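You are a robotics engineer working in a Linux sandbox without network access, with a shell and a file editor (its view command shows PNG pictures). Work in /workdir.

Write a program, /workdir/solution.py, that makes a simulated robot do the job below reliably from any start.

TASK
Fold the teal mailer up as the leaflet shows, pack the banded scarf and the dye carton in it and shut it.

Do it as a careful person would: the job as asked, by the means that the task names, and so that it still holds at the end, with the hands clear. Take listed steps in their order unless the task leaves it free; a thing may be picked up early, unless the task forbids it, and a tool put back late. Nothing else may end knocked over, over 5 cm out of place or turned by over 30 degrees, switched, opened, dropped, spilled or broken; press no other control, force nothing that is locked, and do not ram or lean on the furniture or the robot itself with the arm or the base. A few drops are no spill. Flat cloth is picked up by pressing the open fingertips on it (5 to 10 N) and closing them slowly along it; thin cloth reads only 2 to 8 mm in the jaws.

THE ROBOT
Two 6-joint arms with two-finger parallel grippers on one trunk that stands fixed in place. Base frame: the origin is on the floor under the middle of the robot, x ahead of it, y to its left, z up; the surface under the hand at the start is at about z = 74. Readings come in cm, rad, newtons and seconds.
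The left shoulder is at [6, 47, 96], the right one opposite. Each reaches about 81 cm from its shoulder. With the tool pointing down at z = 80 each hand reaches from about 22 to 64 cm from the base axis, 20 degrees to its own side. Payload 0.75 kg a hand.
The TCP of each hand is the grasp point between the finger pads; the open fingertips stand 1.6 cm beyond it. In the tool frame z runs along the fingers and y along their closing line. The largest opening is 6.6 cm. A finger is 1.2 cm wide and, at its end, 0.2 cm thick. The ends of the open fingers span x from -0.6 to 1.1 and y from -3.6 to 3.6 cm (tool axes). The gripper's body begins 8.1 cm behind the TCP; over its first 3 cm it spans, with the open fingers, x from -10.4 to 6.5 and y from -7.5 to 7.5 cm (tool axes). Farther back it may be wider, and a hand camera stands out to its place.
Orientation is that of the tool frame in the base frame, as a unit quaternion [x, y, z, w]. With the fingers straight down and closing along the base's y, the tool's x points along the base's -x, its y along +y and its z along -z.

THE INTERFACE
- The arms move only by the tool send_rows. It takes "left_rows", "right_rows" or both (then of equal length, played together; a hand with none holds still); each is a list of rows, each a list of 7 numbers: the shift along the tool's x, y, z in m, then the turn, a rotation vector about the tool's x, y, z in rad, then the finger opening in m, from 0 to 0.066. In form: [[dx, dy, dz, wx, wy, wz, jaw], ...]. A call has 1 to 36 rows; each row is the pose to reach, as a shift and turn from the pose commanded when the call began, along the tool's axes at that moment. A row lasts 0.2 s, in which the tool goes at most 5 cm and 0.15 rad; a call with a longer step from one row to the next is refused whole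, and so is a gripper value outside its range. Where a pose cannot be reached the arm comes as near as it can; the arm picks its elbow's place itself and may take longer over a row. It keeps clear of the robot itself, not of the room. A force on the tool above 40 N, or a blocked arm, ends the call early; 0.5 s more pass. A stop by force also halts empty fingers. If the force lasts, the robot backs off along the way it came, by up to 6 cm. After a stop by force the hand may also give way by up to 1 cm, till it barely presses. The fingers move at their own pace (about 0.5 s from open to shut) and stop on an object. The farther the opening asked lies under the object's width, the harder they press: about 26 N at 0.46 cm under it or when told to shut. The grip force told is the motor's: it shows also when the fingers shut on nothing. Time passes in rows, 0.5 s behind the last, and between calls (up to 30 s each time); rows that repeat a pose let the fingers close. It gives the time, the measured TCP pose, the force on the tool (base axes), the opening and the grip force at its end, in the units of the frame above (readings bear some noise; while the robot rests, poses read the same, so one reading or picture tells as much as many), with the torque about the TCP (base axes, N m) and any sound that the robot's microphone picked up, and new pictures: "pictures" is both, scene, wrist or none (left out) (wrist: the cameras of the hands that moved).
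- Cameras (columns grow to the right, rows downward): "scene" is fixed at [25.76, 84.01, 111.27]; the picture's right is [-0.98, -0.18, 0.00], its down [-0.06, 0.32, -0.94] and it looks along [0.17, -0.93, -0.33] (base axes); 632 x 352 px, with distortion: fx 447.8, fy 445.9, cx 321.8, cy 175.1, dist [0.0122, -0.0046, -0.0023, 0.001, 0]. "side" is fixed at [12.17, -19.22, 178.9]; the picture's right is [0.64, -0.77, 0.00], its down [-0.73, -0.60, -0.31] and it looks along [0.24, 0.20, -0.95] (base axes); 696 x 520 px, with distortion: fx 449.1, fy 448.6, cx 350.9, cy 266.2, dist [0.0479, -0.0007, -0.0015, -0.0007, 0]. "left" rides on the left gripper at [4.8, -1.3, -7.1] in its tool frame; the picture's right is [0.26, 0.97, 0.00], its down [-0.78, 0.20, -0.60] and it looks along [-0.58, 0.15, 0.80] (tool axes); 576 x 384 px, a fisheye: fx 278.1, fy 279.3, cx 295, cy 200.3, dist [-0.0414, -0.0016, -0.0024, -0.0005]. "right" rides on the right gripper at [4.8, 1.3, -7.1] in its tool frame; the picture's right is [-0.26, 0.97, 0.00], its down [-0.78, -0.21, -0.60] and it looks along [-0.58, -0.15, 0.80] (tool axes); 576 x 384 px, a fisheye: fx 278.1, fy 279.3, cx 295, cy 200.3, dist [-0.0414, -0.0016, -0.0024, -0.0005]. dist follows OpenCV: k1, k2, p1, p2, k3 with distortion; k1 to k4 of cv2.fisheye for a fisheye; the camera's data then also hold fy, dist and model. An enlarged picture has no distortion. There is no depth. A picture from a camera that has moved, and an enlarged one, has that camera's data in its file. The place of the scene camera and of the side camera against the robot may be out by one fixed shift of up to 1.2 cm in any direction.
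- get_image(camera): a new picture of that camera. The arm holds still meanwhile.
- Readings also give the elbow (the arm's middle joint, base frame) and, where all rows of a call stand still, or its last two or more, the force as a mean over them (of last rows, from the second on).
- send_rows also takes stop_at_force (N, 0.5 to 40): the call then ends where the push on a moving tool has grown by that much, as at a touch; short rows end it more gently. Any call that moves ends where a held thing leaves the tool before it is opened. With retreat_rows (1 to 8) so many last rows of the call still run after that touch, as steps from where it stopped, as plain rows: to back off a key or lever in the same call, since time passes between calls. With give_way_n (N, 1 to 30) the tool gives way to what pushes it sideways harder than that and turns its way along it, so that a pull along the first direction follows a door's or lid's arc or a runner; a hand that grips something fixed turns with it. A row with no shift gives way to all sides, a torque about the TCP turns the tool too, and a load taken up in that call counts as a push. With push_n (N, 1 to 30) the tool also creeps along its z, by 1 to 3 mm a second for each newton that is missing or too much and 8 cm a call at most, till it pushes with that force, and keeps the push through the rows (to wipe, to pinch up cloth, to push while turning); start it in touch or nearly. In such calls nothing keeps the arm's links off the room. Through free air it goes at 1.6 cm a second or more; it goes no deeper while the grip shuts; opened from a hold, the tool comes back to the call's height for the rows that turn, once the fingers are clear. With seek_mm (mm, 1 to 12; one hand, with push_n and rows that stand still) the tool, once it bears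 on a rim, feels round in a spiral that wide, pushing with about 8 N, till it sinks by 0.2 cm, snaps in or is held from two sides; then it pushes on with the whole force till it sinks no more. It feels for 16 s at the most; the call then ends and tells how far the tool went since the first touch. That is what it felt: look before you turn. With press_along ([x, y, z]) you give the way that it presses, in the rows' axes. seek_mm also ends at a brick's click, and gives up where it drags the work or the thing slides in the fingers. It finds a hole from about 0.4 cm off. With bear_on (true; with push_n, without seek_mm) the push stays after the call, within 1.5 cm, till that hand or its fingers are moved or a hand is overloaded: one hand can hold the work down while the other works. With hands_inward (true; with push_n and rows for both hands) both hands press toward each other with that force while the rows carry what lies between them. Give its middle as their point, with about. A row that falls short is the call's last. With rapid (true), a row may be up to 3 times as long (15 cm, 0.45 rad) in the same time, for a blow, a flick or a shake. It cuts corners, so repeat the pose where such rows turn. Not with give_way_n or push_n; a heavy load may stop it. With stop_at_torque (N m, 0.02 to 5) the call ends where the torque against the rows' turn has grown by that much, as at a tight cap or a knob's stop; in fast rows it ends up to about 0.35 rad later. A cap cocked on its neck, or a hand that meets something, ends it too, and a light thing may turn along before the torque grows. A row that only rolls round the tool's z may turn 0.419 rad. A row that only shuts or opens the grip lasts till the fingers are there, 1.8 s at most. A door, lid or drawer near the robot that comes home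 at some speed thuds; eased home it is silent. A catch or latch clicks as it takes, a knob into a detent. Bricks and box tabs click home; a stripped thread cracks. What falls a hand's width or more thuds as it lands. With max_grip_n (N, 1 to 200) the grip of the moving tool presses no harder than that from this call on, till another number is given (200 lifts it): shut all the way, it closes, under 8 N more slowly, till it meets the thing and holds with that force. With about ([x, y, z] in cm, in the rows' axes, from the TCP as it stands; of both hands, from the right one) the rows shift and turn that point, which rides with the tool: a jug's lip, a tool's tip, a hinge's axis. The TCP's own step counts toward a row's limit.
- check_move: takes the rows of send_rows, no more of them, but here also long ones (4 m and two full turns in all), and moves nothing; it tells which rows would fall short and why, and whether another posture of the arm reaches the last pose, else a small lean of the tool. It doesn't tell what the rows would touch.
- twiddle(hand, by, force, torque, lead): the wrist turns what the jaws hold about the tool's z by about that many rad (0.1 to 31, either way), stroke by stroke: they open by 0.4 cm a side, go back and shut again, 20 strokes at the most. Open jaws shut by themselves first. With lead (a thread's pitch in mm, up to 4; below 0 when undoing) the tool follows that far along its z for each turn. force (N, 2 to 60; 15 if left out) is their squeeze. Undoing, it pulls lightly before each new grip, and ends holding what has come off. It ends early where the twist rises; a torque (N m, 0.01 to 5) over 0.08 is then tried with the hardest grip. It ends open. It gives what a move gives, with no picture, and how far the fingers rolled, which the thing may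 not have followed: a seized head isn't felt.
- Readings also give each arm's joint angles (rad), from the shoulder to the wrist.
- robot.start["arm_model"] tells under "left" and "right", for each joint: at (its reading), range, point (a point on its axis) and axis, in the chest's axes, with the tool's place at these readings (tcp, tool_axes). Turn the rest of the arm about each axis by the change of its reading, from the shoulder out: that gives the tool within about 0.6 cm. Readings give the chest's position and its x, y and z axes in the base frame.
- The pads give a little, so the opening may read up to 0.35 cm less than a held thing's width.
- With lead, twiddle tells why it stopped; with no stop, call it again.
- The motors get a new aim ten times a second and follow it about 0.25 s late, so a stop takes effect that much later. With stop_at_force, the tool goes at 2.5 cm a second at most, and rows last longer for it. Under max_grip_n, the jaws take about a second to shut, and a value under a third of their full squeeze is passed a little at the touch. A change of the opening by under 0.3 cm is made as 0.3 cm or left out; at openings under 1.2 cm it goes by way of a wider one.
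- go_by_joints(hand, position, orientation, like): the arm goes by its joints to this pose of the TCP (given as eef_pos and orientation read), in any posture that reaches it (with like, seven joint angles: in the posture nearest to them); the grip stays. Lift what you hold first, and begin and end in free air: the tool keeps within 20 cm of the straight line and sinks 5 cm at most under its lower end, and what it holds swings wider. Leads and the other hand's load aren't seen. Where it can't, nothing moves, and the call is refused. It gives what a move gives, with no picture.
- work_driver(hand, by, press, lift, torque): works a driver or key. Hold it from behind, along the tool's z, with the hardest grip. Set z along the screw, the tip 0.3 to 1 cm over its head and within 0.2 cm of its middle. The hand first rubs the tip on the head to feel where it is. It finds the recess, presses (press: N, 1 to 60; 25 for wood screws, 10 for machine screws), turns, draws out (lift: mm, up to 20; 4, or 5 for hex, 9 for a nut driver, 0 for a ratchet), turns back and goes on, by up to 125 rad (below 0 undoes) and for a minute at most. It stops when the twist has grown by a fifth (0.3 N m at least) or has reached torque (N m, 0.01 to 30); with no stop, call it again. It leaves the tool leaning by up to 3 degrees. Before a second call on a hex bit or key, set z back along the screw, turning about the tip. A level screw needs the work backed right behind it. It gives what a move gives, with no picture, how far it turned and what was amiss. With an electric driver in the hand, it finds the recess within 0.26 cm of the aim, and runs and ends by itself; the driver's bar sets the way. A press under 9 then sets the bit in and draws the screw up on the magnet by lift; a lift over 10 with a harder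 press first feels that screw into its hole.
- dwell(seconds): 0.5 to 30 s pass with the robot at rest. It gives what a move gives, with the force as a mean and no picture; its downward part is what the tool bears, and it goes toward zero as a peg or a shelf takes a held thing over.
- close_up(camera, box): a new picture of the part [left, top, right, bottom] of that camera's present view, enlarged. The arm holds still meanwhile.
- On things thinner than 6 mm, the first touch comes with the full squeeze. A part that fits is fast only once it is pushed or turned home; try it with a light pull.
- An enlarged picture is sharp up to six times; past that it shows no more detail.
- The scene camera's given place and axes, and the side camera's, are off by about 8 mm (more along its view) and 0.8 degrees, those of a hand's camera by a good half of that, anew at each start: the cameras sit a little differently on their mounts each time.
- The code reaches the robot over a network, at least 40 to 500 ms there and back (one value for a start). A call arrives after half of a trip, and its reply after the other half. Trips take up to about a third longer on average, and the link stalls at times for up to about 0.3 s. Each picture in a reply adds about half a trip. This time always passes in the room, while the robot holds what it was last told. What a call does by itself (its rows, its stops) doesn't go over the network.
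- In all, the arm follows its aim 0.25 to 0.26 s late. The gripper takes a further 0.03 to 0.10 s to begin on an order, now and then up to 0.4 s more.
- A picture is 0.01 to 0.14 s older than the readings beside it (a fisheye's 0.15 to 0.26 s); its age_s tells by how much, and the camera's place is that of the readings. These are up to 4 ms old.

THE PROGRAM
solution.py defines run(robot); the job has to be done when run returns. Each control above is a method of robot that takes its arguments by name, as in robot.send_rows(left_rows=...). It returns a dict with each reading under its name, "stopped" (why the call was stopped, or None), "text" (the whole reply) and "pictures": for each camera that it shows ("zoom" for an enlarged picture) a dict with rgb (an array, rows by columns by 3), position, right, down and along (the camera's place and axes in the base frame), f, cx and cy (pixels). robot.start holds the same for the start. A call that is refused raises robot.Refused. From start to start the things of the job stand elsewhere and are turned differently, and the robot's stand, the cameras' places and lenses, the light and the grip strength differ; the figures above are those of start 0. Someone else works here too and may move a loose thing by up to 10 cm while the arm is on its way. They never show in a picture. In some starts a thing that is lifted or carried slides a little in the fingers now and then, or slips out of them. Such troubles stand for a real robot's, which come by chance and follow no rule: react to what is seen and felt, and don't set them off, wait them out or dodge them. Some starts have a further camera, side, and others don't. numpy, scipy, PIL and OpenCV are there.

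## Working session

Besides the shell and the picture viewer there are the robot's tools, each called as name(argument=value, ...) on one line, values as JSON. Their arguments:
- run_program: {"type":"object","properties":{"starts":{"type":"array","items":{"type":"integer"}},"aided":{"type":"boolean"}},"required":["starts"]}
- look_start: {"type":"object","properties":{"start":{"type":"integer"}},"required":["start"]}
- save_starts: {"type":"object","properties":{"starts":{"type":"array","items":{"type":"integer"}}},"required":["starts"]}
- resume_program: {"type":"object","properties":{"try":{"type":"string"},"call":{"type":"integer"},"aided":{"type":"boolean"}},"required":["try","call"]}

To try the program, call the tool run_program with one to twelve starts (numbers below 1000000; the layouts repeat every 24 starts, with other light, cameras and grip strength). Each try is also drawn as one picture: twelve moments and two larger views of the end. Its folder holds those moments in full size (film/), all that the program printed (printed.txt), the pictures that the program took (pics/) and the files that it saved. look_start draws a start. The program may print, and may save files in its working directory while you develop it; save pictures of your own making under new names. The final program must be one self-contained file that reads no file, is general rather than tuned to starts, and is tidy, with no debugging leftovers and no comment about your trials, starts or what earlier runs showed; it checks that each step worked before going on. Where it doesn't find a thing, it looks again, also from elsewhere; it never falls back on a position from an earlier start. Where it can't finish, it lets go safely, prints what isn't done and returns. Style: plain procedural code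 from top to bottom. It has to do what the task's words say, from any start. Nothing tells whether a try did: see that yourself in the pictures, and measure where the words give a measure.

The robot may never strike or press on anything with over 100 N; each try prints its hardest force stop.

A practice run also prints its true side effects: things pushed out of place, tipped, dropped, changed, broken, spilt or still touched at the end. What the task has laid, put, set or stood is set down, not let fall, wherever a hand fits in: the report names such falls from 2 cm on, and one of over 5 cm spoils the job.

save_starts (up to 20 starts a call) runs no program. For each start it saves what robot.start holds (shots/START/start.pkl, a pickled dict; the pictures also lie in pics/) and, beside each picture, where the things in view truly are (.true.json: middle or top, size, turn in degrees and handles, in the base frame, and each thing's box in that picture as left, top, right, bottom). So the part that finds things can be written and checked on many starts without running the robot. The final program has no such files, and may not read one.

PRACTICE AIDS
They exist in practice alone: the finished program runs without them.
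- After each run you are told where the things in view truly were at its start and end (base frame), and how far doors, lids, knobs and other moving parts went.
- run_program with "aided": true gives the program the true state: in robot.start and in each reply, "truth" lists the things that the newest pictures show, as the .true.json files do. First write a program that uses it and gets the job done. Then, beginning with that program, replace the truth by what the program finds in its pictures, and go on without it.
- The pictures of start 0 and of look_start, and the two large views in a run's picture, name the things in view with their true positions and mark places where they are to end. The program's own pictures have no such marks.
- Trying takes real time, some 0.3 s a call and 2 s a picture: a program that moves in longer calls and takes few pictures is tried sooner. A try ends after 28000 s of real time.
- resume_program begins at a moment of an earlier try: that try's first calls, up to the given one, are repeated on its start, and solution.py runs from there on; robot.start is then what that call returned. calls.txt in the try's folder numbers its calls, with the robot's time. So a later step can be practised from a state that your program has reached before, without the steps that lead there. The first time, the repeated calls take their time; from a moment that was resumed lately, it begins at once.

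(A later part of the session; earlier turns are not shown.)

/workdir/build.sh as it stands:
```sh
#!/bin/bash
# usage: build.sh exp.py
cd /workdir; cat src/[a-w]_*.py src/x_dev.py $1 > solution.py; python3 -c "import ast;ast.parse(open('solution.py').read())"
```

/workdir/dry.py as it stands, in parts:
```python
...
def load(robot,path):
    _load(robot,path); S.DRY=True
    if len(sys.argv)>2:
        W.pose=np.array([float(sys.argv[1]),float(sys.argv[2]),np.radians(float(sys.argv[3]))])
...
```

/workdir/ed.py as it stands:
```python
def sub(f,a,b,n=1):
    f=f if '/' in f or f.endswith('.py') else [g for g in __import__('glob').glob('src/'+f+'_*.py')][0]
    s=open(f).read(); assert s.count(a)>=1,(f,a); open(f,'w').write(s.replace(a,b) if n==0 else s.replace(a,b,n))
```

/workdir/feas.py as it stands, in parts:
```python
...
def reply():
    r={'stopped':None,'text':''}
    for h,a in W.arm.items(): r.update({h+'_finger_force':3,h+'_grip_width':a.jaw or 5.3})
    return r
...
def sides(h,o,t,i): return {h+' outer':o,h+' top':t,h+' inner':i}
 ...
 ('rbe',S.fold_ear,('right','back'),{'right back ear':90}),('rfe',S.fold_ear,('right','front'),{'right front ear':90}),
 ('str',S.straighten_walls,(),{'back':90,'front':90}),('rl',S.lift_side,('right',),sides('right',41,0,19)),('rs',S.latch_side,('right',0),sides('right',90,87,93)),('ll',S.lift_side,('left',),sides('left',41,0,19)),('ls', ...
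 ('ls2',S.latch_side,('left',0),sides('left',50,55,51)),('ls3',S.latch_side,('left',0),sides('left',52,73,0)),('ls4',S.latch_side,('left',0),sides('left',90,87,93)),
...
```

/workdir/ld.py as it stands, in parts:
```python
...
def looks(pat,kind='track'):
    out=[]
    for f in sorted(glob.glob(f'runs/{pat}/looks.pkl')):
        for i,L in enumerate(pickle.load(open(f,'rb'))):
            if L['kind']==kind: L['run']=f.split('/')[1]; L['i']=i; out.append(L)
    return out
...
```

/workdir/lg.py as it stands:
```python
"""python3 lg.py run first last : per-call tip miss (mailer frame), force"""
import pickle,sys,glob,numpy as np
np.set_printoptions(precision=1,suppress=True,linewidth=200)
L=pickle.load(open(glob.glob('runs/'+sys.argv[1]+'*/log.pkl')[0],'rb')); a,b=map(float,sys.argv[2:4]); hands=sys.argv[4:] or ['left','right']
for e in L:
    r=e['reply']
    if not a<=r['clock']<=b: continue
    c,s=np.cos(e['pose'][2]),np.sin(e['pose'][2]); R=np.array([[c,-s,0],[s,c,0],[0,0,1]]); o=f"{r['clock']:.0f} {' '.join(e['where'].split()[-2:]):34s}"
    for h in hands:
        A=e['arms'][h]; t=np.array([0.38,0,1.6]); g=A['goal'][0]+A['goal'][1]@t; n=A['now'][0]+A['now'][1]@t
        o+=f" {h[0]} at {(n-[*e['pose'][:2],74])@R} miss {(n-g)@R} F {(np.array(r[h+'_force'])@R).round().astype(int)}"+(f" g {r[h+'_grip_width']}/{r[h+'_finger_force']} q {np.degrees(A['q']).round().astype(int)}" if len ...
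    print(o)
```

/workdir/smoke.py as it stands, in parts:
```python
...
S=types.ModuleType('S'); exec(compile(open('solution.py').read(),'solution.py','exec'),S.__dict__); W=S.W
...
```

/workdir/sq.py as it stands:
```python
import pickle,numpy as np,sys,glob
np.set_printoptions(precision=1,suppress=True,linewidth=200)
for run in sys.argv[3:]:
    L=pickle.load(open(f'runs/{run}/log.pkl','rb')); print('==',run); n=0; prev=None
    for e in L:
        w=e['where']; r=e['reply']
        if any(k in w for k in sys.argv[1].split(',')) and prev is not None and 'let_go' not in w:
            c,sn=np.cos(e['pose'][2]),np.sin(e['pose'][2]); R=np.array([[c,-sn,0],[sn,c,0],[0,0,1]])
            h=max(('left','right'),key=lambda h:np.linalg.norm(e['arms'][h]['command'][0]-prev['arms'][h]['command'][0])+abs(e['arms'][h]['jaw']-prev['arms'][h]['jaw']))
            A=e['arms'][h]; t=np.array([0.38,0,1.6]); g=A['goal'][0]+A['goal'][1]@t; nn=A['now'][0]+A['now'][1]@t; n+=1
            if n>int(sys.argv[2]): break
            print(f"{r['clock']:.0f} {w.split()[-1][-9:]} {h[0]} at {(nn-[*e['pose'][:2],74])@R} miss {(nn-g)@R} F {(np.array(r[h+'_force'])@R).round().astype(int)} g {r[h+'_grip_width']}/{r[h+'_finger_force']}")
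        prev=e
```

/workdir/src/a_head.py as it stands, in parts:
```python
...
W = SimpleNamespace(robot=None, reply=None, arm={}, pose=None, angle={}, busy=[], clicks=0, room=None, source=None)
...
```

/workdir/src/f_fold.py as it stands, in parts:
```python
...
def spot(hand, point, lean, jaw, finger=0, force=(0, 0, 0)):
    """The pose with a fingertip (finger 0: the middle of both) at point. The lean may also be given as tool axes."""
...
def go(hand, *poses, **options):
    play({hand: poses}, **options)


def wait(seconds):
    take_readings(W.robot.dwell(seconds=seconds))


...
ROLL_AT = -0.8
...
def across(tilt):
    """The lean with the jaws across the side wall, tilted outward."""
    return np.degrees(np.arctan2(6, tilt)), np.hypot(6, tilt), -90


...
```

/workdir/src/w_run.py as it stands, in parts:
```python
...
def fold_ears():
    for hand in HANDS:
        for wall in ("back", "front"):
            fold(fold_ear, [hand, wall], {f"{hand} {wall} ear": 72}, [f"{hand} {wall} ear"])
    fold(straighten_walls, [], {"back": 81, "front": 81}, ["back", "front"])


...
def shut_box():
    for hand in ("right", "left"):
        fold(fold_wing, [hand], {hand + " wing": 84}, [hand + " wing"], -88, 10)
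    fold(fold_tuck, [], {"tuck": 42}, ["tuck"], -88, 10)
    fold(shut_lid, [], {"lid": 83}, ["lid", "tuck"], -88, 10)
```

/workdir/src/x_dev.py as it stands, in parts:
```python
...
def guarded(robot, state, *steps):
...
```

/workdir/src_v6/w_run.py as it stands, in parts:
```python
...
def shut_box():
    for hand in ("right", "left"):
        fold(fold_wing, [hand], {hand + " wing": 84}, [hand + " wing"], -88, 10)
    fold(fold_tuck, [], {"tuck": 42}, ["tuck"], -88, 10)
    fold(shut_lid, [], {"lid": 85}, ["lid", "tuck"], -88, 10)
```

```bash
cd /workdir; python3 - <<'E'
from ed import sub
sub('w','{"lid": 83}','{"lid": 85}'); sub('w','{hand + " wing": 84}','{hand + " wing": 86}'); sub('w','{"tuck": 42}','{"tuck": 44}')
sub('feas.py',"r={'stopped':None,'text':''}","r={'stopped':None,'text':'','left_force':[0,0,12],'right_force':[0,0,12]}")
sub('feas.py',"('rs',S.latch_side,('right',0),sides('right',90,87,93))","('rs',S.latch_side,('right',0),sides('right',50,55,51)),('rs2',S.latch_side,('right',0),sides('right',52,73,0)),('rs3',S.latch_side,('right',0),sides('right',90,87,93))")
E
tail -12 feas.py; python3 feas.py 36.5 6 -90 rs rs2 rs3 rwg lwg tuck lid 2>&1 | cut -c1-200; python3 feas.py 36.5 6 -80 ls ls2 ls3 ls4 | cut -c1-200; cat smoke.py | head -40
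```

```text
    o=[]
    for n,notes in out.items():
        w={}
        for _,d in notes:
            for k,v in d.items(): w[k]=(min if 'bench' in k else max)(v,w.get(k,v))
        if w: o.append(n+'['+','.join(f"{k.replace(' ','')}{v:.0f}" for k,v in w.items())+']')
    return ' '.join(o)
if __name__=='__main__':
    CLEAR=True; out=run([float(v) for v in sys.argv[1:4]],sys.argv[4:])
    for n,notes in out.items():
        for where,w in notes: print(n,'|',where,'::',', '.join(f'{k} {v:.1f}' for k,v in w.items()))
    print('time',round(T[0]))
rs | latch_side:1130 squeeze_side:1095 :: r HAND 3.7
rs2 | latch_side:1130 squeeze_side:1095 :: r HAND 3.7
rs2 | latch_side:1130 squeeze_side:1102 :: r f+/ri -0.1, r f-/ri 0.0
rs2 | latch_side:1132 press_side:1107 :: r f+/ri -0.1, r f-/ri -0.1
rs3 | latch_side:1130 squeeze_side:1095 :: r HAND 3.7
rs3 | latch_side:1130 squeeze_side:1102 :: r f+/ri -0.1
rs3 | latch_side:1132 press_side:1107 :: r f+/ri -0.1
rs3 | latch_side:1133 let_go:850 :: r f+/ri 0.1
lwg | fold_wing:1145 hold_side_wall:845 hold:834 :: r f+/rw -0.1
lwg | fold_wing:1145 hold_side_wall:845 hold:835 :: r f+/rw -0.1
lwg | fold_wing:1156 let_go:850 :: r f+/rw -0.1
tuck | fold_tuck:1165 hold_side_wall:845 hold:834 :: r f+/rw -0.1
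tuck | fold_tuck:1165 hold_side_wall:845 hold:835 :: r f+/rw -0.1
tuck | fold_tuck:1171 :: l dq 28.0
tuck | fold_tuck:1177 let_go:850 :: r f+/rw -0.1
lid | shut_lid:1200 let_go:850 :: l rail/tuck 0.8
time 345
ls | latch_side:1130 squeeze_side:1095 :: l HAND 3.7
ls2 | latch_side:1129 push_up_side:1078 :: l cam/lw 0.7, l f+/lt -0.1, l f+/li -0.1
ls2 | latch_side:1130 squeeze_side:1095 :: l HAND 3.7
ls3 | latch_side:1130 squeeze_side:1095 :: l HAND 3.7
ls3 | latch_side:1130 squeeze_side:1102 :: l f-/li -0.1, l f+/li 0.0
ls3 | latch_side:1132 press_side:1107 :: l f+/li -0.1, l f-/li -0.1
ls4 | latch_side:1130 squeeze_side:1095 :: l HAND 3.7
ls4 | latch_side:1130 squeeze_side:1102 :: l f-/li -0.1
ls4 | latch_side:1132 press_side:1107 :: l f-/li -0.1
ls4 | latch_side:1133 let_go:850 :: l f-/li 0.1
time 253
"""offline smoke test of the late stages: fake robot, saved pictures"""
import types,pickle,numpy as np,os,ld,sys
from scipy.spatial.transform import Rotation
S=types.ModuleType('S'); exec(compile(open('solution.py').read(),'solution.py','exec'),S.__dict__); W=S.W
LL=pickle.load(open('runs/072_start7/looks.pkl','rb'))
vars(W).update(pickle.load(open('runs/072_start7/fold_sides.state','rb'))); R0=dict(W.reply); N=[0]
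class Fake:
    def rep(s):
        r=dict(R0,stopped=None,text='',pictures={}); N[0]+=1; r['clock']=N[0]
        for h,a in W.arm.items():
            q=S.inverse(a,*a.goal,a.q+a.offset)[0]-a.offset; r[h+'_joint angles']=np.insert(q,2,0).tolist(); r[h+'_grip_width']=a.jaw or 5.2
        if N[0]==FAIL: r['stopped']='stopped in row 1 (right hand): force'
        return r
    def send_rows(s,**k):
        for key in('left_rows','right_rows'): assert len(k.get(key,[0]))<=36
        return s.rep()
    def go_by_joints(s,**k): return s.rep()
    dwell=go_by_joints
W.robot=Fake(); FAIL=int(sys.argv[1])
import traceback
def pictures(*hands):
    w=[f.name for f in traceback.extract_stack()]
    i=0 if 'survey' in w else 34 if 'take_thing' in w or 'put_thing' in w else 35
    c=ld.cams(LL[i]); return c[:2] if i==0 else c[-len(hands):]
S.pictures=pictures
os.makedirs('/tmp/dry',exist_ok=True); os.chdir('/tmp/dry'); open('log.txt','w')
S.pack(S.SCARF,0.3); print(open('log.txt').read()); print(N)
```

```bash
cd /workdir; python3 - <<'E'
from ed import sub
sub('f','(inward - 9, -1.4), (0, 54, 180), 5.6, force, 7.0, [spot(hand, (-19, -2, 17), (0, 30, 150), 5.6)])','(inward - 9, -2.5), (0, 54, 180), 4.0, force, 7.0, [spot(hand, (-19, -2, 17), (0, 30, 150), 4.0)])')
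E
python3 feas.py 36.5 6 -88 rwg lwg tuck lid 2>&1 | cut -c1-200; python3 feas.py 36.5 12 -88 rwg lwg tuck lid 2>&1 | cut -c1-200
cat > exp/e52.py <<'E'
_squeeze = squeeze_side
FAKE = [True]
def squeeze_side(hand, clicks):
    if not FAKE: return _squeeze(hand, clicks)
    FAKE.clear()
    go(hand, spot(hand, (-6.1, ROLL_AT, 4.45), across(20), 3.5, 1), spot(hand, (-8.2, ROLL_AT, 1.8), across(0), 2.6), spot(hand, (-8.5, ROLL_AT, 1.8), across(0), 2.0), speed=0.5)
    wait(20)
    go(hand, spot(hand, (-9, ROLL_AT, 1.5), across(0), 2.5), hold=3)
    go(hand, spot(hand, (-9, ROLL_AT, 8.5), across(0), 2.5), speed=2, free=True)
def run(robot):
    W.bias = np.zeros(3)
    guarded(robot,'/workdir/runs/073_start25/fold_ears.state',fold_sides,pack_goods,shut_box)
E
./build.sh exp/e52.py; for n in 0 14 17; do timeout 250 python3 smoke.py $n 2>&1 | tail -4 | cut -c1-200; done
```

```text
lid | shut_lid:1200 let_go:850 :: l rail/tuck 0.8
time 158
rwg | fold_wing:1151 :: r tilt 14.0
rwg | fold_wing:1153 :: r tilt 4.6
rwg | fold_wing:1154 :: r tilt 4.6
tuck | fold_tuck:1171 :: l dq 34.8
lid | shut_lid:1200 let_go:850 :: l rail/tuck 0.8
time 158
[30] pack (36.5,5.8,-87) 
[30] pack/find_thing banded scarf in mailer [ 0.74 -0.42  2.07] moved [-0.14  0.04 -0.43] ERR  grip 6.6

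[30]
[23] pack (36.5,5.8,-87) 
[23] pack/find_thing banded scarf in mailer [ 0.74 -0.42  2.07] moved [-0.14  0.04 -0.43] ERR  grip 6.6

[23]
[26] pack (36.5,5.8,-87) 
[26] pack/find_thing banded scarf in mailer [ 0.74 -0.42  2.07] moved [-0.14  0.04 -0.43] ERR  grip 6.6

[26]
```

resume_program(try="073_start25", call=206, aided=true)

```text
start 25: the program ran to its end; ended at 942 s after 126 calls; force stops 3, the hardest at 40 N; side effects: none; picture: runs/074_start25/film.png
truly, at the start (base frame, cm): teal mailer middle [31.9, 18.0, 74.1], turned -95.0 degrees; banded scarf middle [44.2, -24.2, 75.8], turned 74.0 degrees; teal mailer inside top [32.3, 18.0, 74.3], turned -95.0 degrees; dye carton middle [53.6, -27.6, 75.8], turned 65.0 degrees; teal mailer back wall middle [40.7, 17.3, 74.1], turned to -0.0 degrees (shut 90.0, open 0.0); teal mailer front wall middle [23.2, 18.7, 74.1], turned to 0.0 degrees (shut 90.0, open 0.0); teal mailer right outer wall middle [30.9, 5.6, 74.1], turned to -0.0 degrees (shut 90.0, open 0.0); teal mailer right back ear middle [39.6, 5.9, 74.1], turned to 0.0 degrees (shut 90.0, open 0.0); teal mailer right front ear middle [22.3, 7.3, 74.1], turned to -0.0 degrees (shut 90.0, open 0.0); teal mailer right wall top middle [30.6, 2.1, 74.1], turned to 0.0 degrees (shut 90.0, open 0.0); teal mailer left outer wall middle [32.9, 30.5, 74.1], turned to -0.0 degrees (shut 90.0, open 0.0); teal mailer left back ear middle [41.5, 28.8, 74.1], turned to 0.0 degrees (shut 90.0, open 0.0); teal mailer right inner wall middle [30.3, -1.3, 74.1], turned to 0.0 degrees (shut 90.0, open 0.0); teal mailer left front ear middle [24.2, 30.2, 74.1], turned to -0.0 degrees (shut 90.0, open 0.0); teal mailer lid middle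 [49.3, 16.6, 74.1], turned to -0.0 degrees (shut 90.0, open 0.0); teal mailer left wall top middle [33.2, 34.0, 74.1], turned to 0.0 degrees (shut 90.0, open 0.0)
truly, at the end (base frame, cm): teal mailer middle [37.7, 5.3, 74.1], turned -88.0 degrees; banded scarf middle [44.2, -24.2, 75.8], turned 74.0 degrees; teal mailer inside top [38.1, 5.3, 74.3], turned -88.0 degrees; dye carton middle [53.6, -27.6, 75.8], turned 65.0 degrees; teal mailer left lid wing middle [45.0, 16.0, 85.8], turned to -0.1 degrees (shut 90.0, open 0.0); teal mailer right lid wing middle [45.5, -5.0, 85.8], turned to 1.2 degrees (shut 90.0, open 0.0); teal mailer right inner wall middle [38.0, -5.5, 81.5], turned to 59.8 degrees (shut 90.0, open 0.0); teal mailer right wall top middle [38.1, -8.0, 79.4], turned to 34.5 degrees (shut 90.0, open 0.0); teal mailer right outer wall middle [38.0, -6.0, 76.6], turned to 51.2 degrees (shut 90.0, open 0.0); teal mailer right front ear middle [34.7, -3.5, 77.3], turned to 97.4 degrees (shut 90.0, open 0.0); teal mailer left front ear middle [34.2, 13.8, 77.3], turned to 97.8 degrees (shut 90.0, open 0.0); teal mailer left back ear middle [41.2, 14.0, 77.5], turned to 99.1 degrees (shut 90.0, open 0.0); teal mailer right back ear middle [41.6, -3.2, 77.5], turned to 99.6 degrees (shut 90.0, open 0.0); teal mailer left inner wall middle [37.2, 24.7, 74.2], turned to 0.5 degrees (shut 90.0, open 0.0); teal mailer left wall top middle [37.3, 21.3, 74.2], turned to -0.5 degrees (shut 90.0, open 0.0); teal mailer left outer wall middle [37.4, 17.8, 74.2], turned to 0.5 degrees (shut 90.0, open 0.0)
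truly, parts that move: teal mailer back wall turns from 90 (shut) to 0 (open) degrees: -0 at the start, -0 to 98.3 on the way, 81.4 at the end; teal mailer front wall turns from 90 (shut) to 0 (open) degrees: 0 at the start, 0 to 146.1 on the way, 87.2 at the end; teal mailer right outer wall turns from 90 (shut) to 0 (open) degrees: -0 at the start, -0.1 to 91 on the way, 51.2 at the end; teal mailer right back ear turns from 90 (shut) to 0 (open) degrees: 0 at the start, -13.2 to 166.8 on the way, 99.6 at the end; teal mailer right front ear turns from 90 (shut) to 0 (open) degrees: -0 at the start, -22.3 to 163.2 on the way, 97.4 at the end; teal mailer right wall top turns from 90 (shut) to 0 (open) degrees: 0 at the start, -1.5 to 70.3 on the way, 34.5 at the end; teal mailer left outer wall turns from 90 (shut) to 0 (open) degrees: -0 at the start, -0.3 to 0.5 on the way, 0.5 at the end; teal mailer left back ear turns from 90 (shut) to 0 (open) degrees: 0 at the start, -14.3 to 166.6 on the way, 99.1 at the end
ERR 941.8 the right outer panel does not stay folded
```

```bash
cd /workdir; cut -c1-210 runs/074_start25/log.txt; python3 sq.py "push_up_side,squeeze_side" 14 074_start25 | cut -c1-120
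```

```text
[612] fold_sides/lift_side/look_while_held (37.3,12.5,-89)  ERR (-0.0,0.5,0) 
[661] fold_sides (37.4,12.6,-87) ro=32 rt=7 ri=22 ERR (-0.1,0.3,-0) rt+6
[661] slide (37.4,12.6,-87) > (36.5,6.0,-90) goal (36.5,6.0,-90)
[689] fold_sides/stage (36.7,6.1,-89)  ERR (-0.1,0.2,-0) rt+6
[705] fold_sides/latch_side/look_while_held (37.0,6.5,-89)  ERR (0.1,0.6,-0) rt+6
[726]   TEXT fold_sides/latch_side/squeeze_side stopped in row 10 (right hand): the held thing left the tool; the commanded pose is now the measured one
[772] fold_sides (37.0,6.0,-89) ro=52 rt=57 ri=61 ERR (-0.0,0.3,0) rt+18 rbe+9
[788] fold_sides/latch_side/look_while_held (37.4,6.1,-89)  ERR (0.2,0.4,0) rt+18
[799]   TEXT fold_sides/latch_side/squeeze_side/squeeze_side stopped in row 5 (right hand): the force on the tool passed its limit at 40 N (the readings are from after the stop); the commanded pose is now the m
[799] BLOCKED stopped in row 5 (right hand): the force on the tool passed its limit at 40 N (the readings are from after the ['latch_side:1130', 'squeeze_side:1703', 'squeeze_side:1093', 'go:818', 'play:237']
[818] fold_sides (37.6,6.3,-87) ro=53 rt=50 ri=61 ERR (-0.1,0.3,0) rt+14
[835] fold_sides/latch_side/look_while_held (38.0,6.4,-87)  ERR (0.1,0.4,0) rt+14
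[846]   TEXT fold_sides/latch_side/squeeze_side/squeeze_side stopped in row 5 (right hand): the force on the tool passed its limit at 40 N (the readings are from after the stop); the commanded pose is now the m
[846] BLOCKED stopped in row 5 (right hand): the force on the tool passed its limit at 40 N (the readings are from after the ['latch_side:1130', 'squeeze_side:1703', 'squeeze_side:1093', 'go:818', 'play:237']
[866] fold_sides (38.3,6.6,-85) ro=53 rt=51 ri=61 ERR (0.0,0.2,-0) rt+14
[866] slide (38.3,6.6,-85) > (36.5,6.0,-90) goal (36.5,6.0,-90)
[894] fold_sides/stage (37.2,5.4,-90) ro=45 rt=80 ri=18 ERR (-0.1,0.3,0) ri-44 rt+41
[910] fold_sides/latch_side/look_while_held (37.4,5.5,-90)  ERR (0.1,0.5,0) ri-44 rt+41
[922]   TEXT fold_sides/latch_side/squeeze_side/squeeze_side stopped in row 4 (right hand): the force on the tool passed its limit at 40 N (the readings are from after the stop); the commanded pose is now the m
[922] BLOCKED stopped in row 4 (right hand): the force on the tool passed its limit at 40 N (the readings are from after the ['latch_side:1130', 'squeeze_side:1703', 'squeeze_side:1093', 'go:818', 'play:237']
[942] fold_sides (37.6,5.5,-89) ro=54 rt=47 ri=67 ERR (-0.1,0.2,-0) ri+7 rt+13
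[942] ERR Stuck the right outer panel does not stay folded ['guarded:1696', 'fold_sides:1604', 'fold:1559']
== 074_start25
726 side:1705 r at [ 8.6 -0.4  2.6] miss [0.1 0.4 0.8] F [-6  3  2] g 1.94/3.0
728 side:1705 l at [-3.1 -5.8  3.9] miss [ 0.1  0.2 -0.1] F [-5 -3 14] g 0.18/32.7
748 wait:822 l at [-3.1 -5.8  3.9] miss [ 0.2  0.2 -0.1] F [-4 -1 14] g 0.18/33.1
750 side:1707 r at [ 8.6 -0.5  2.2] miss [-0.4  0.3  0.7] F [-12   6   0] g 2.53/0.1
752 side:1708 r at [ 9.1 -0.8  8.1] miss [ 0.1  0.  -0.4] F [ 3 -1 -6] g 2.53/0.1
793 fly:297 r at [11.4 -0.9  9.3] miss [-0.  -0.2 -0.1] F [-1  1  4] g 6.36/0.0
797 side:1079 r at [8.1 0.1 5.5] miss [0.7 0.8 1. ] F [ 27 -11  19] g 3.74/19.1
799 side:1093 r at [7.6 0.3 5.4] miss [-0.   1.1  2.8] F [-13   8   0] g 4.88/0.5
839 fly:297 r at [11.6 -0.9 10. ] miss [ 0.  -0.2 -0.1] F [-2  2  4] g 6.6/0.0
844 side:1079 r at [8.1 0.3 5.7] miss [0.7 1.1 1.2] F [ 27 -15  19] g 3.67/15.6
846 side:1093 r at [7.7 0.4 5.4] miss [0.1 1.2 2.9] F [-11  10   0] g 4.84/0.7
914 fly:297 r at [13.1 -0.8 10.6] miss [ 0.  -0.1 -0.3] F [-2  3  4] g 6.6/0.0
920 side:1079 r at [8.  0.5 5.7] miss [0.6 1.2 1.2] F [26 -8 20] g 3.87/14.2
922 side:1093 r at [7.7 0.3 5.4] miss [0.1 1.1 2.8] F [-11   7   0] g 4.86/1.2
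```

```bash
cd /workdir; cat > exp/e53.py <<'E'
def run(robot):
    W.bias = np.zeros(3)
    guarded(robot,'/workdir/runs/073_start25/fold_ears.state',fold_sides,pack_goods,shut_box)
E
./build.sh exp/e53.py
```

```text
(no output)
```

resume_program(try="073_start25", call=206, aided=true)

```text
start 25: the program ran to its end; ended at 947 s after 136 calls; force stops 3, the hardest at 40 N; side effects: none; picture: runs/075_start25/film.png
truly, at the start (base frame, cm): teal mailer middle [31.9, 18.0, 74.1], turned -95.0 degrees; banded scarf middle [44.2, -24.2, 75.8], turned 74.0 degrees; teal mailer inside top [32.3, 18.0, 74.3], turned -95.0 degrees; dye carton middle [53.6, -27.6, 75.8], turned 65.0 degrees; teal mailer back wall middle [40.7, 17.3, 74.1], turned to -0.0 degrees (shut 90.0, open 0.0); teal mailer front wall middle [23.2, 18.7, 74.1], turned to 0.0 degrees (shut 90.0, open 0.0); teal mailer right outer wall middle [30.9, 5.6, 74.1], turned to -0.0 degrees (shut 90.0, open 0.0); teal mailer right back ear middle [39.6, 5.9, 74.1], turned to 0.0 degrees (shut 90.0, open 0.0); teal mailer right front ear middle [22.3, 7.3, 74.1], turned to -0.0 degrees (shut 90.0, open 0.0); teal mailer right wall top middle [30.6, 2.1, 74.1], turned to 0.0 degrees (shut 90.0, open 0.0); teal mailer left outer wall middle [32.9, 30.5, 74.1], turned to -0.0 degrees (shut 90.0, open 0.0); teal mailer left back ear middle [41.5, 28.8, 74.1], turned to 0.0 degrees (shut 90.0, open 0.0); teal mailer right inner wall middle [30.3, -1.3, 74.1], turned to 0.0 degrees (shut 90.0, open 0.0); teal mailer left front ear middle [24.2, 30.2, 74.1], turned to -0.0 degrees (shut 90.0, open 0.0); teal mailer lid middle [49.3, 16.6, 74.1], turned to -0.0 degrees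 (shut 90.0, open 0.0); teal mailer left wall top middle [33.2, 34.0, 74.1], turned to 0.0 degrees (shut 90.0, open 0.0)
truly, at the end (base frame, cm): teal mailer middle [38.9, 6.7, 74.1], turned -84.0 degrees; banded scarf middle [44.2, -24.2, 75.8], turned 74.0 degrees; teal mailer inside top [39.3, 6.7, 74.3], turned -84.0 degrees; dye carton middle [53.6, -27.6, 75.8], turned 65.0 degrees; teal mailer left lid wing middle [45.3, 18.0, 85.8], turned to -0.1 degrees (shut 90.0, open 0.0); teal mailer right lid wing middle [47.5, -3.0, 85.8], turned to 1.4 degrees (shut 90.0, open 0.0); teal mailer right inner wall middle [40.0, -3.8, 81.1], turned to 71.3 degrees (shut 90.0, open 0.0); teal mailer right wall top middle [40.3, -6.5, 79.4], turned to 30.5 degrees (shut 90.0, open 0.0); teal mailer right outer wall middle [40.1, -4.5, 76.6], turned to 51.5 degrees (shut 90.0, open 0.0); teal mailer right front ear middle [36.6, -2.6, 77.3], turned to 89.5 degrees (shut 90.0, open 0.0); teal mailer left front ear middle [34.7, 14.9, 77.3], turned to 97.8 degrees (shut 90.0, open 0.0); teal mailer left back ear middle [41.6, 15.6, 77.5], turned to 99.2 degrees (shut 90.0, open 0.0); teal mailer left wall top middle [37.2, 22.6, 74.2], turned to -0.5 degrees (shut 90.0, open 0.0); teal mailer left inner wall middle [36.8, 26.0, 74.2], turned to 0.5 degrees (shut 90.0, open 0.0); teal mailer right back ear middle [43.5, -1.4, 77.5], turned to 99.6 degrees (shut 90.0, open 0.0); teal mailer tuck flap middle [47.8, 7.7, 93.9], turned to -0.0 degrees (shut 90.0, open 0.0)
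truly, parts that move: teal mailer back wall turns from 90 (shut) to 0 (open) degrees: -0 at the start, -0 to 92.1 on the way, 81.2 at the end; teal mailer front wall turns from 90 (shut) to 0 (open) degrees: 0 at the start, 0 to 91.1 on the way, 87.2 at the end; teal mailer right outer wall turns from 90 (shut) to 0 (open) degrees: -0 at the start, -0 to 91.1 on the way, 51.5 at the end; teal mailer right back ear turns from 90 (shut) to 0 (open) degrees: 0 at the start, 0 to 149.2 on the way, 99.6 at the end; teal mailer right front ear turns from 90 (shut) to 0 (open) degrees: -0 at the start, -0 to 112.5 on the way, 89.5 at the end; teal mailer right wall top turns from 90 (shut) to 0 (open) degrees: 0 at the start, -1.5 to 71.9 on the way, 30.5 at the end; teal mailer left outer wall turns from 90 (shut) to 0 (open) degrees: -0 at the start, -0 to 0.5 on the way, 0.2 at the end; teal mailer left back ear turns from 90 (shut) to 0 (open) degrees: 0 at the start, 0 to 99.4 on the way, 99.2 at the end
ERR 946.4 the right outer panel does not stay folded
```

```bash
cd /workdir; cut -c1-170 runs/075_start25/log.txt | head -9; python3 sq.py "roll_side,squeeze_side" 32 075_start25 | cut -c1-120;  python3 lg.py 075_start25 700 712 left | cut -c1-120
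```

```text
[612] fold_sides/lift_side/look_while_held (37.3,12.5,-89)  ERR (0.0,0.5,0) 
[661] fold_sides (37.5,12.5,-88) ro=32 rt=8 ri=20 ERR (-0.0,0.3,-1) rt+6
[661] slide (37.5,12.5,-88) > (36.5,6.0,-90) goal (36.5,6.0,-90)
[689] fold_sides/stage (36.9,6.1,-89)  ERR (-0.0,0.3,0) 
[705] fold_sides/latch_side/look_while_held (37.2,6.1,-89)  ERR (0.1,0.4,-0) 
[804] fold_sides (36.9,6.1,-89) ro=52 rt=53 ri=56 ERR (-0.2,0.4,-0) rt+14 ri-15 rfe+7 rbe+10
[821] fold_sides/latch_side/look_while_held (37.3,6.2,-89)  ERR (0.1,0.6,-0) rfe+7 rt+14 ri-15
[832]   TEXT fold_sides/latch_side/squeeze_side stopped in row 5 (right hand): the force on the tool passed its limit at 40 N (the readings are from after the stop); the 
[832] BLOCKED stopped in row 5 (right hand): the force on the tool passed its limit at 40 N (the readings are from after the ['latch_side:1130', 'squeeze_side:1093', 'go:
== 075_start25
709 fly:297 r at [22.2 -0.9 10.1] miss [-0.   0.1  0.3] F [-8  7 -2] g 5.59/0.0
711 side:1065 r at [22.3 -0.9  2.8] miss [0.  0.1 0. ] F [-3  3  4] g 5.59/0.0
716 side:1066 r at [12.  -1.   6.7] miss [ 0.1  0.  -0.1] F [11 -8  2] g 5.57/0.1
720 side:1068 r at [ 9.7 -0.9  6.3] miss [-0.1  0.   0.3] F [12 -5 22] g 2.97/0.1
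724 side:1070 r at [ 8.4 -0.7  6. ] miss [0.  0.2 0.8] F [ 17 -10  16] g 1.87/9.3
726 side:1093 r at [ 7.5 -0.7  2.8] miss [-0.2  0.1  0.2] F [11 -7  4] g 3.87/1.0
729 side:1095 r at [ 8.9 -0.7  2.1] miss [-0.1  0.1 -0. ] F [-18  11  -7] g 0.84/21.0
731 side:1096 r at [ 8.8 -0.8  2.5] miss [-0.1  0.  -0. ] F [-8  4 -6] g 1.36/0.8
733 side:1097 r at [ 8.9 -0.8  2.5] miss [-0.1 -0.  -0. ] F [-17  10  -2] g 0.84/17.7
736 side:1098 r at [ 8.9 -0.6  1.9] miss [-0.1  0.2  1. ] F [ 8 -5 25] g 0.86/18.7
737 side:1099 r at [ 9.2 -0.8  1.2] miss [ 0.2 -0.  -0.3] F [-4  3 -6] g 2.55/0.6
741 side:1095 r at [ 8.9 -0.7  1.4] miss [-0.1  0.1 -0.4] F [-16   8  -5] g 0.84/20.3
743 side:1096 r at [ 8.7 -0.7  2.4] miss [-0.1  0.1 -0.1] F [-9  7 -6] g 1.3/1.2
745 side:1097 r at [ 8.9 -0.7  2.5] miss [-0.1  0.1 -0. ] F [-18  10   0] g 0.84/14.4
748 side:1098 r at [ 8.8 -0.7  1.7] miss [-0.2  0.1  0.8] F [ 1 -1 20] g 0.88/15.3
749 side:1099 r at [ 9.1 -0.9  1.4] miss [ 0.1 -0.1 -0.1] F [-10   6  -7] g 2.46/0.1
752 side:1095 r at [ 8.9 -1.   1.7] miss [-0.1 -0.2 -0.4] F [-9  3 -4] g 0.81/22.6
754 side:1096 r at [ 8.7 -0.9  2.4] miss [-0.1 -0.1 -0.1] F [ 2 -2 -7] g 1.34/0.3
756 side:1097 r at [ 9.  -0.8  2.4] miss [-0.   0.  -0.1] F [-17   9  -1] g 0.86/8.2
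759 side:1098 r at [ 8.9 -0.8  0.8] miss [-0.1  0.  -0.1] F [-4  1 14] g 0.9/9.9
760 side:1099 r at [ 9.2 -0.8  1.4] miss [ 0.2 -0.  -0.1] F [-9  4 -6] g 2.51/0.3
764 side:1095 r at [ 8.9 -0.8  1.1] miss [-0.1  0.  -0.5] F [-18  11 -10] g 0.84/20.9
766 side:1096 r at [ 8.7 -0.8  2.6] miss [-0.1 -0.   0.1] F [-1  1 -6] g 1.36/1.0
769 side:1097 r at [ 8.9 -0.8  2.6] miss [-0.1 -0.   0.1] F [-17   9   0] g 0.81/20.8
771 side:1098 r at [ 8.8 -0.7  2.4] miss [-0.2  0.1  1.5] F [11 -9 26] g 0.84/20.7
773 side:1099 r at [ 9.2 -1.   1. ] miss [ 0.2 -0.2 -0.5] F [-2  0 -6] g 2.53/0.1
776 side:1095 r at [ 9.  -0.9  1.4] miss [-0.  -0.1 -0.5] F [-20   9  -3] g 0.84/19.5
778 side:1096 r at [ 8.8 -0.9  2.2] miss [-0.  -0.1 -0.3] F [ 2 -2 -6] g 1.34/0.7
780 side:1097 r at [ 8.9 -0.9  2.5] miss [-0.1 -0.1  0. ] F [-7  2 -1] g 0.84/17.6
782 side:1098 r at [ 8.9 -0.7  1.8] miss [-0.1  0.1  0.9] F [ 2 -3 23] g 0.86/18.5
784 side:1099 r at [ 9.2 -0.8  1.3] miss [ 0.2 -0.  -0.2] F [-12   7  -7] g 2.55/0.5
786 side:1102 r at [ 9.  -0.9  8.3] miss [ 0.  -0.1 -0.2] F [ 2 -2 -7] g 2.53/0.1
700 latch_side:1124 pinch_front_wall:859 l at [-3.5 -5.6  4. ] miss [ 0.1  0.  -0. ] F [-7 -4  4] g 3.45/0.1 q [ 45  25 
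702 latch_side:1124 pinch_front_wall:860 l at [-3.4 -5.5  4. ] miss [0.2 0.1 0. ] F [-5 -6  4] g 0.18/33.3 q [ 45  25 11
703 latch_side:1124 pinch_front_wall:861 l at [-3.3 -5.6  3.9] miss [ 0.3  0.1 -0.1] F [-2 -2 12] g 0.18/32.7 q [ 45  26
704 look:803 fly:297                   l at [-3.3 -5.5  3.9] miss [ 0.3  0.1 -0.1] F [-1  0 13] g 0.18/33.0 q [ 45  26 1
705 look:804 pictures:514              l at [-3.3 -5.5  3.9] miss [ 0.3  0.1 -0.1] F [-1 -1 13] g 0.18/33.1 q [ 45  26 1
709 roll_side:1064 fly:297             l at [-3.2 -5.9  3.9] miss [ 0.4  0.1 -0.1] F [-1 -1 13] g 0.18/32.9 q [ 45  26 1
711 latch_side:1127 roll_side:1065     l at [-3.2 -5.9  3.9] miss [ 0.4  0.1 -0.1] F [-1 -1 12] g 0.18/33.7 q [ 45  26 1
```

```bash
cd /workdir; for s in 25 35 26 28 30 31 34; do echo $s $(python3 - <<E
import pickle
w=pickle.load(open('runs/073_start$s/fold_ears.state','rb')); print({k:round(v) for k,v in w['angle'].items() if abs(v)>20})
E
); done; python3 sq.py "roll_side" 5 073_start{25,35,26,28,30,31,34} | cut -c1-100 | grep -v "fly\|:1062\|1061"; python3 -c "
import pickle; s=pickle.load(open('/workdir/runs/075_start25/looks.pkl','rb')); print(list(s[-1]['truth']))"; ls runs/073_start25/pics | head -8
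```

```text
25 {'front': 88, 'back': 83, 'left front ear': 97, 'left back ear': 98, 'right front ear': 98, 'right back ear': 99}
35 {'front': 88, 'back': 83, 'left front ear': 103, 'left back ear': 98, 'right front ear': 99, 'right back ear': 102}
26 {'front': 87, 'back': 85, 'left front ear': 100, 'left back ear': 97, 'right front ear': 98, 'right back ear': 99}
28 {'front': 87, 'back': 87, 'left front ear': 100, 'left back ear': 101, 'right front ear': 100, 'right back ear': 101}
30 {'front': 87, 'back': 86, 'left front ear': 98, 'left back ear': 97, 'right front ear': 98, 'right back ear': 99}
31 {'front': 87, 'back': 86, 'left front ear': 101, 'left back ear': 100, 'right front ear': 98, 'right back ear': 100}
34 {'front': 88, 'back': 88, 'left front ear': 99, 'left back ear': 97, 'right front ear': 99, 'right back ear': 99}
== 073_start25
713 side:1063 r at [22.3 -0.8  2.7] miss [ 0.1  0.2 -0.1] F [-1  1  4] g 5.68/0.2
718 side:1064 r at [12.1 -0.9  6.8] miss [ 0.2  0.1 -0.1] F [12 -7  2] g 5.65/0.1
723 side:1066 r at [ 9.7 -0.9  6.3] miss [-0.1  0.   0.3] F [ 7 -1 21] g 3.01/0.6
725 side:1068 r at [ 8.5 -0.6  6.1] miss [0.1 0.3 0.9] F [17 -9 17] g 1.87/10.7
== 073_start35
673 side:1063 r at [22.4 -0.8  2.6] miss [-0.   0.2  0.2] F [-1  2  4] g 5.48/0.0
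677 side:1064 r at [11.9 -0.8  7. ] miss [0.  0.2 0.1] F [13 -9  2] g 5.45/0.0
682 side:1066 r at [ 9.5 -0.8  6.1] miss [-0.2  0.1  0. ] F [ 5 -2 18] g 3.1/2.5
685 side:1068 r at [ 8.4 -0.5  6.2] miss [0.  0.4 1. ] F [ 24 -14  17] g 1.89/5.7
== 073_start26
606 side:1063 r at [22.3 -0.8  2.8] miss [-0.   0.2  0.1] F [-3  3  4] g 5.52/0.1
611 side:1064 r at [12.  -1.   6.9] miss [ 0.1 -0.   0.1] F [11 -7  1] g 5.5/0.1
615 side:1066 r at [ 9.7 -0.9  6.1] miss [-0.1  0.   0. ] F [ 5 -2 19] g 3.07/1.5
618 side:1068 r at [ 8.5 -0.8  6. ] miss [0.1 0.1 0.8] F [ 20 -13  18] g 1.86/10.2
== 073_start28
706 side:1063 r at [22.3 -0.9  2.8] miss [0.  0.1 0.1] F [-2  2  5] g 5.51/0.1
711 side:1064 r at [12.  -0.9  6.8] miss [ 0.1  0.1 -0. ] F [13 -9  2] g 5.5/0.2
715 side:1066 r at [ 9.7 -0.8  6.1] miss [-0.   0.1  0.1] F [10 -5 18] g 3.08/2.8
718 side:1068 r at [ 8.5 -0.6  5.9] miss [0.1 0.3 0.7] F [12 -5 18] g 1.86/9.1
== 073_start30
679 side:1063 r at [22.2 -0.7  3.6] miss [-0.2  0.3  1. ] F [ 5 -3 22] g 5.52/0.5
683 side:1064 r at [12.  -0.9  6.5] miss [ 0.2  0.1 -0.3] F [11 -8  2] g 5.48/0.0
688 side:1066 r at [ 9.7 -0.7  6.1] miss [-0.   0.2  0.1] F [14 -8 22] g 2.96/0.4
691 side:1068 r at [ 8.5 -0.8  5.4] miss [0.1 0.1 0.2] F [ 19 -11  16] g 1.84/9.1
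== 073_start31
698 side:1063 r at [23. -1.  2.] miss [0.1 0.  0.2] F [ 0  1 10] g 5.59/0.1
703 side:1064 r at [12.1 -1.   6.5] miss [ 0.2  0.  -0.3] F [14 -9  4] g 5.52/0.0
708 side:1066 r at [ 9.9 -0.8  6.3] miss [0.2 0.1 0.2] F [16 -7 24] g 2.94/0.1
710 side:1068 r at [ 8.4 -0.6  6.1] miss [0.1 0.3 0.9] F [ 25 -13  21] g 1.96/11.3
== 073_start34
661 side:1063 r at [22.4 -1.   2.5] miss [-0.  0.  0.] F [-1  2  4] g 5.47/0.2
665 side:1064 r at [12.1 -0.8  6.8] miss [ 0.2  0.2 -0.1] F [11 -8  2] g 5.45/0.1
670 side:1066 r at [ 9.7 -0.7  5.9] miss [-0.   0.2 -0.1] F [ 7 -4 17] g 3.02/2.7
673 side:1068 r at [ 8.9 -0.8  5.4] miss [0.5 0.1 0.2] F [ 6 -3  1] g 1.62/10.3
['teal mailer', 'banded scarf', 'inside', 'dye carton', 'left lid wing', 'right lid wing', 'right inner wall', 'right wall top', 'right outer wall', 'right front ear', 'left front ear', 'left back ear', 'left wall top', 'left inner wall', 'right back ear', 'tuck flap']
000_left.json
000_left.png
000_right.json
000_right.png
000_scene.json
000_scene.png
000_side.json
000_side.png
```

```bash
cd /workdir; ls; ls src exp runs | head -150; wc -l src/*; cat build.sh
```

```text
an1.py
an10.py
an11.py
an12.py
an13.py
an2.py
an3.py
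an4.py
an5.py
an6.py
an7.py
an8.py
an9.py
build.sh
cal20.pkl
chk.py
d1.py
d2.py
dry.py
ed.py
exp
feas.py
fing.py
fmap.py
g1.py
geo0.py
kin.py
last.sh
lay.py
ld.py
lg.py
lib0.py
map0.py
model.py
mos.py
o1.txt
o2.txt
outl.py
p1.py
p2.py
p3.py
p4.py
p5.py
p6.py
pics
plan.py
poses.pkl
q6.py
rect0.py
rm.py
runs
shots
smoke.py
solution.py
sq.py
src
src_v1
src_v2
src_v3
src_v4
src_v5
src_v6
st0.py
st1.py
st2.py
start0
summ.py
t1.py
t2.py
t3.py
t4.py
t5.py
t6.py
t7.py
t8.py
tf.py
tk.py
truth0.pkl
exp:
e1.py
e10.py
e11.py
e12.py
e13.py
e14.py
e15.py
e16.py
e17.py
e18.py
e19.py
e2.py
e20.py
e21.py
e22.py
e23.py
e24.py
e25.py
e26.py
e27.py
e28.py
e29.py
e3.py
e30.py
e31.py
e32.py
e33.py
e34.py
e35.py
e36.py
e37.py
e38.py
e39.py
e4.py
e40.py
e41.py
e42.py
e5.py
e50.py
e51.py
e52.py
e53.py
e6.py
e7.py
e8.py
e9.py

runs:
003_start0
004_start17
005_start20
006_start7
007_start7
008_start7
009_start7
010_start7
011_start7
012_start7
013_start7
014_start7
015_start7
016_start7
017_start7
018_start7
019_start7
020_start7
021_start7
022_start7
023_start7
024_start7
025_start7
026_start7
027_start7
028_start7
029_start7
030_start7
031_start7
032_start7
033_start7
034_start7
035_start7
036_start7
037_start7
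038_start7
039_start7
040_start7
041_start7
042_start7
043_start7
044_start7
045_start7
046_start7
047_start7
048_start7
049_start7
050_start7
051_start7
052_start7
053_start7
054_start7
055_start7
056_start7
057_start7
058_start7
059_start7
060_start7
061_start7
062_start7
063_start7
064_start7
065_start7
066_start12
066_start4
067_start4
068_start4
069_start4
070_start4
071_start11
071_start15
071_start3
072_start0
072_start15
072_start16
072_start20
072_start3
072_start7
073_start24
073_start25
073_start26
073_start27
073_start28
073_start29
073_start30
073_start31
073_start32
073_start33
073_start34
073_start35
074_start25
075_start25

src:
a_head.py
b_arm.py
c_model.py
d_cal.py
e_track.py
f_fold.py
g_stage.py
   82 src/a_head.py
  217 src/b_arm.py
  115 src/c_model.py
  165 src/d_cal.py
  159 src/e_track.py
  465 src/f_fold.py
  149 src/g_stage.py
   62 src/h_find.py
  118 src/i_pack.py
   86 src/w_run.py
   81 src/x_dev.py
 1699 total
#!/bin/bash
# usage: build.sh exp.py
cd /workdir; cat src/[a-w]_*.py src/x_dev.py $1 > solution.py; python3 -c "import ast;ast.parse(open('solution.py').read())"
```

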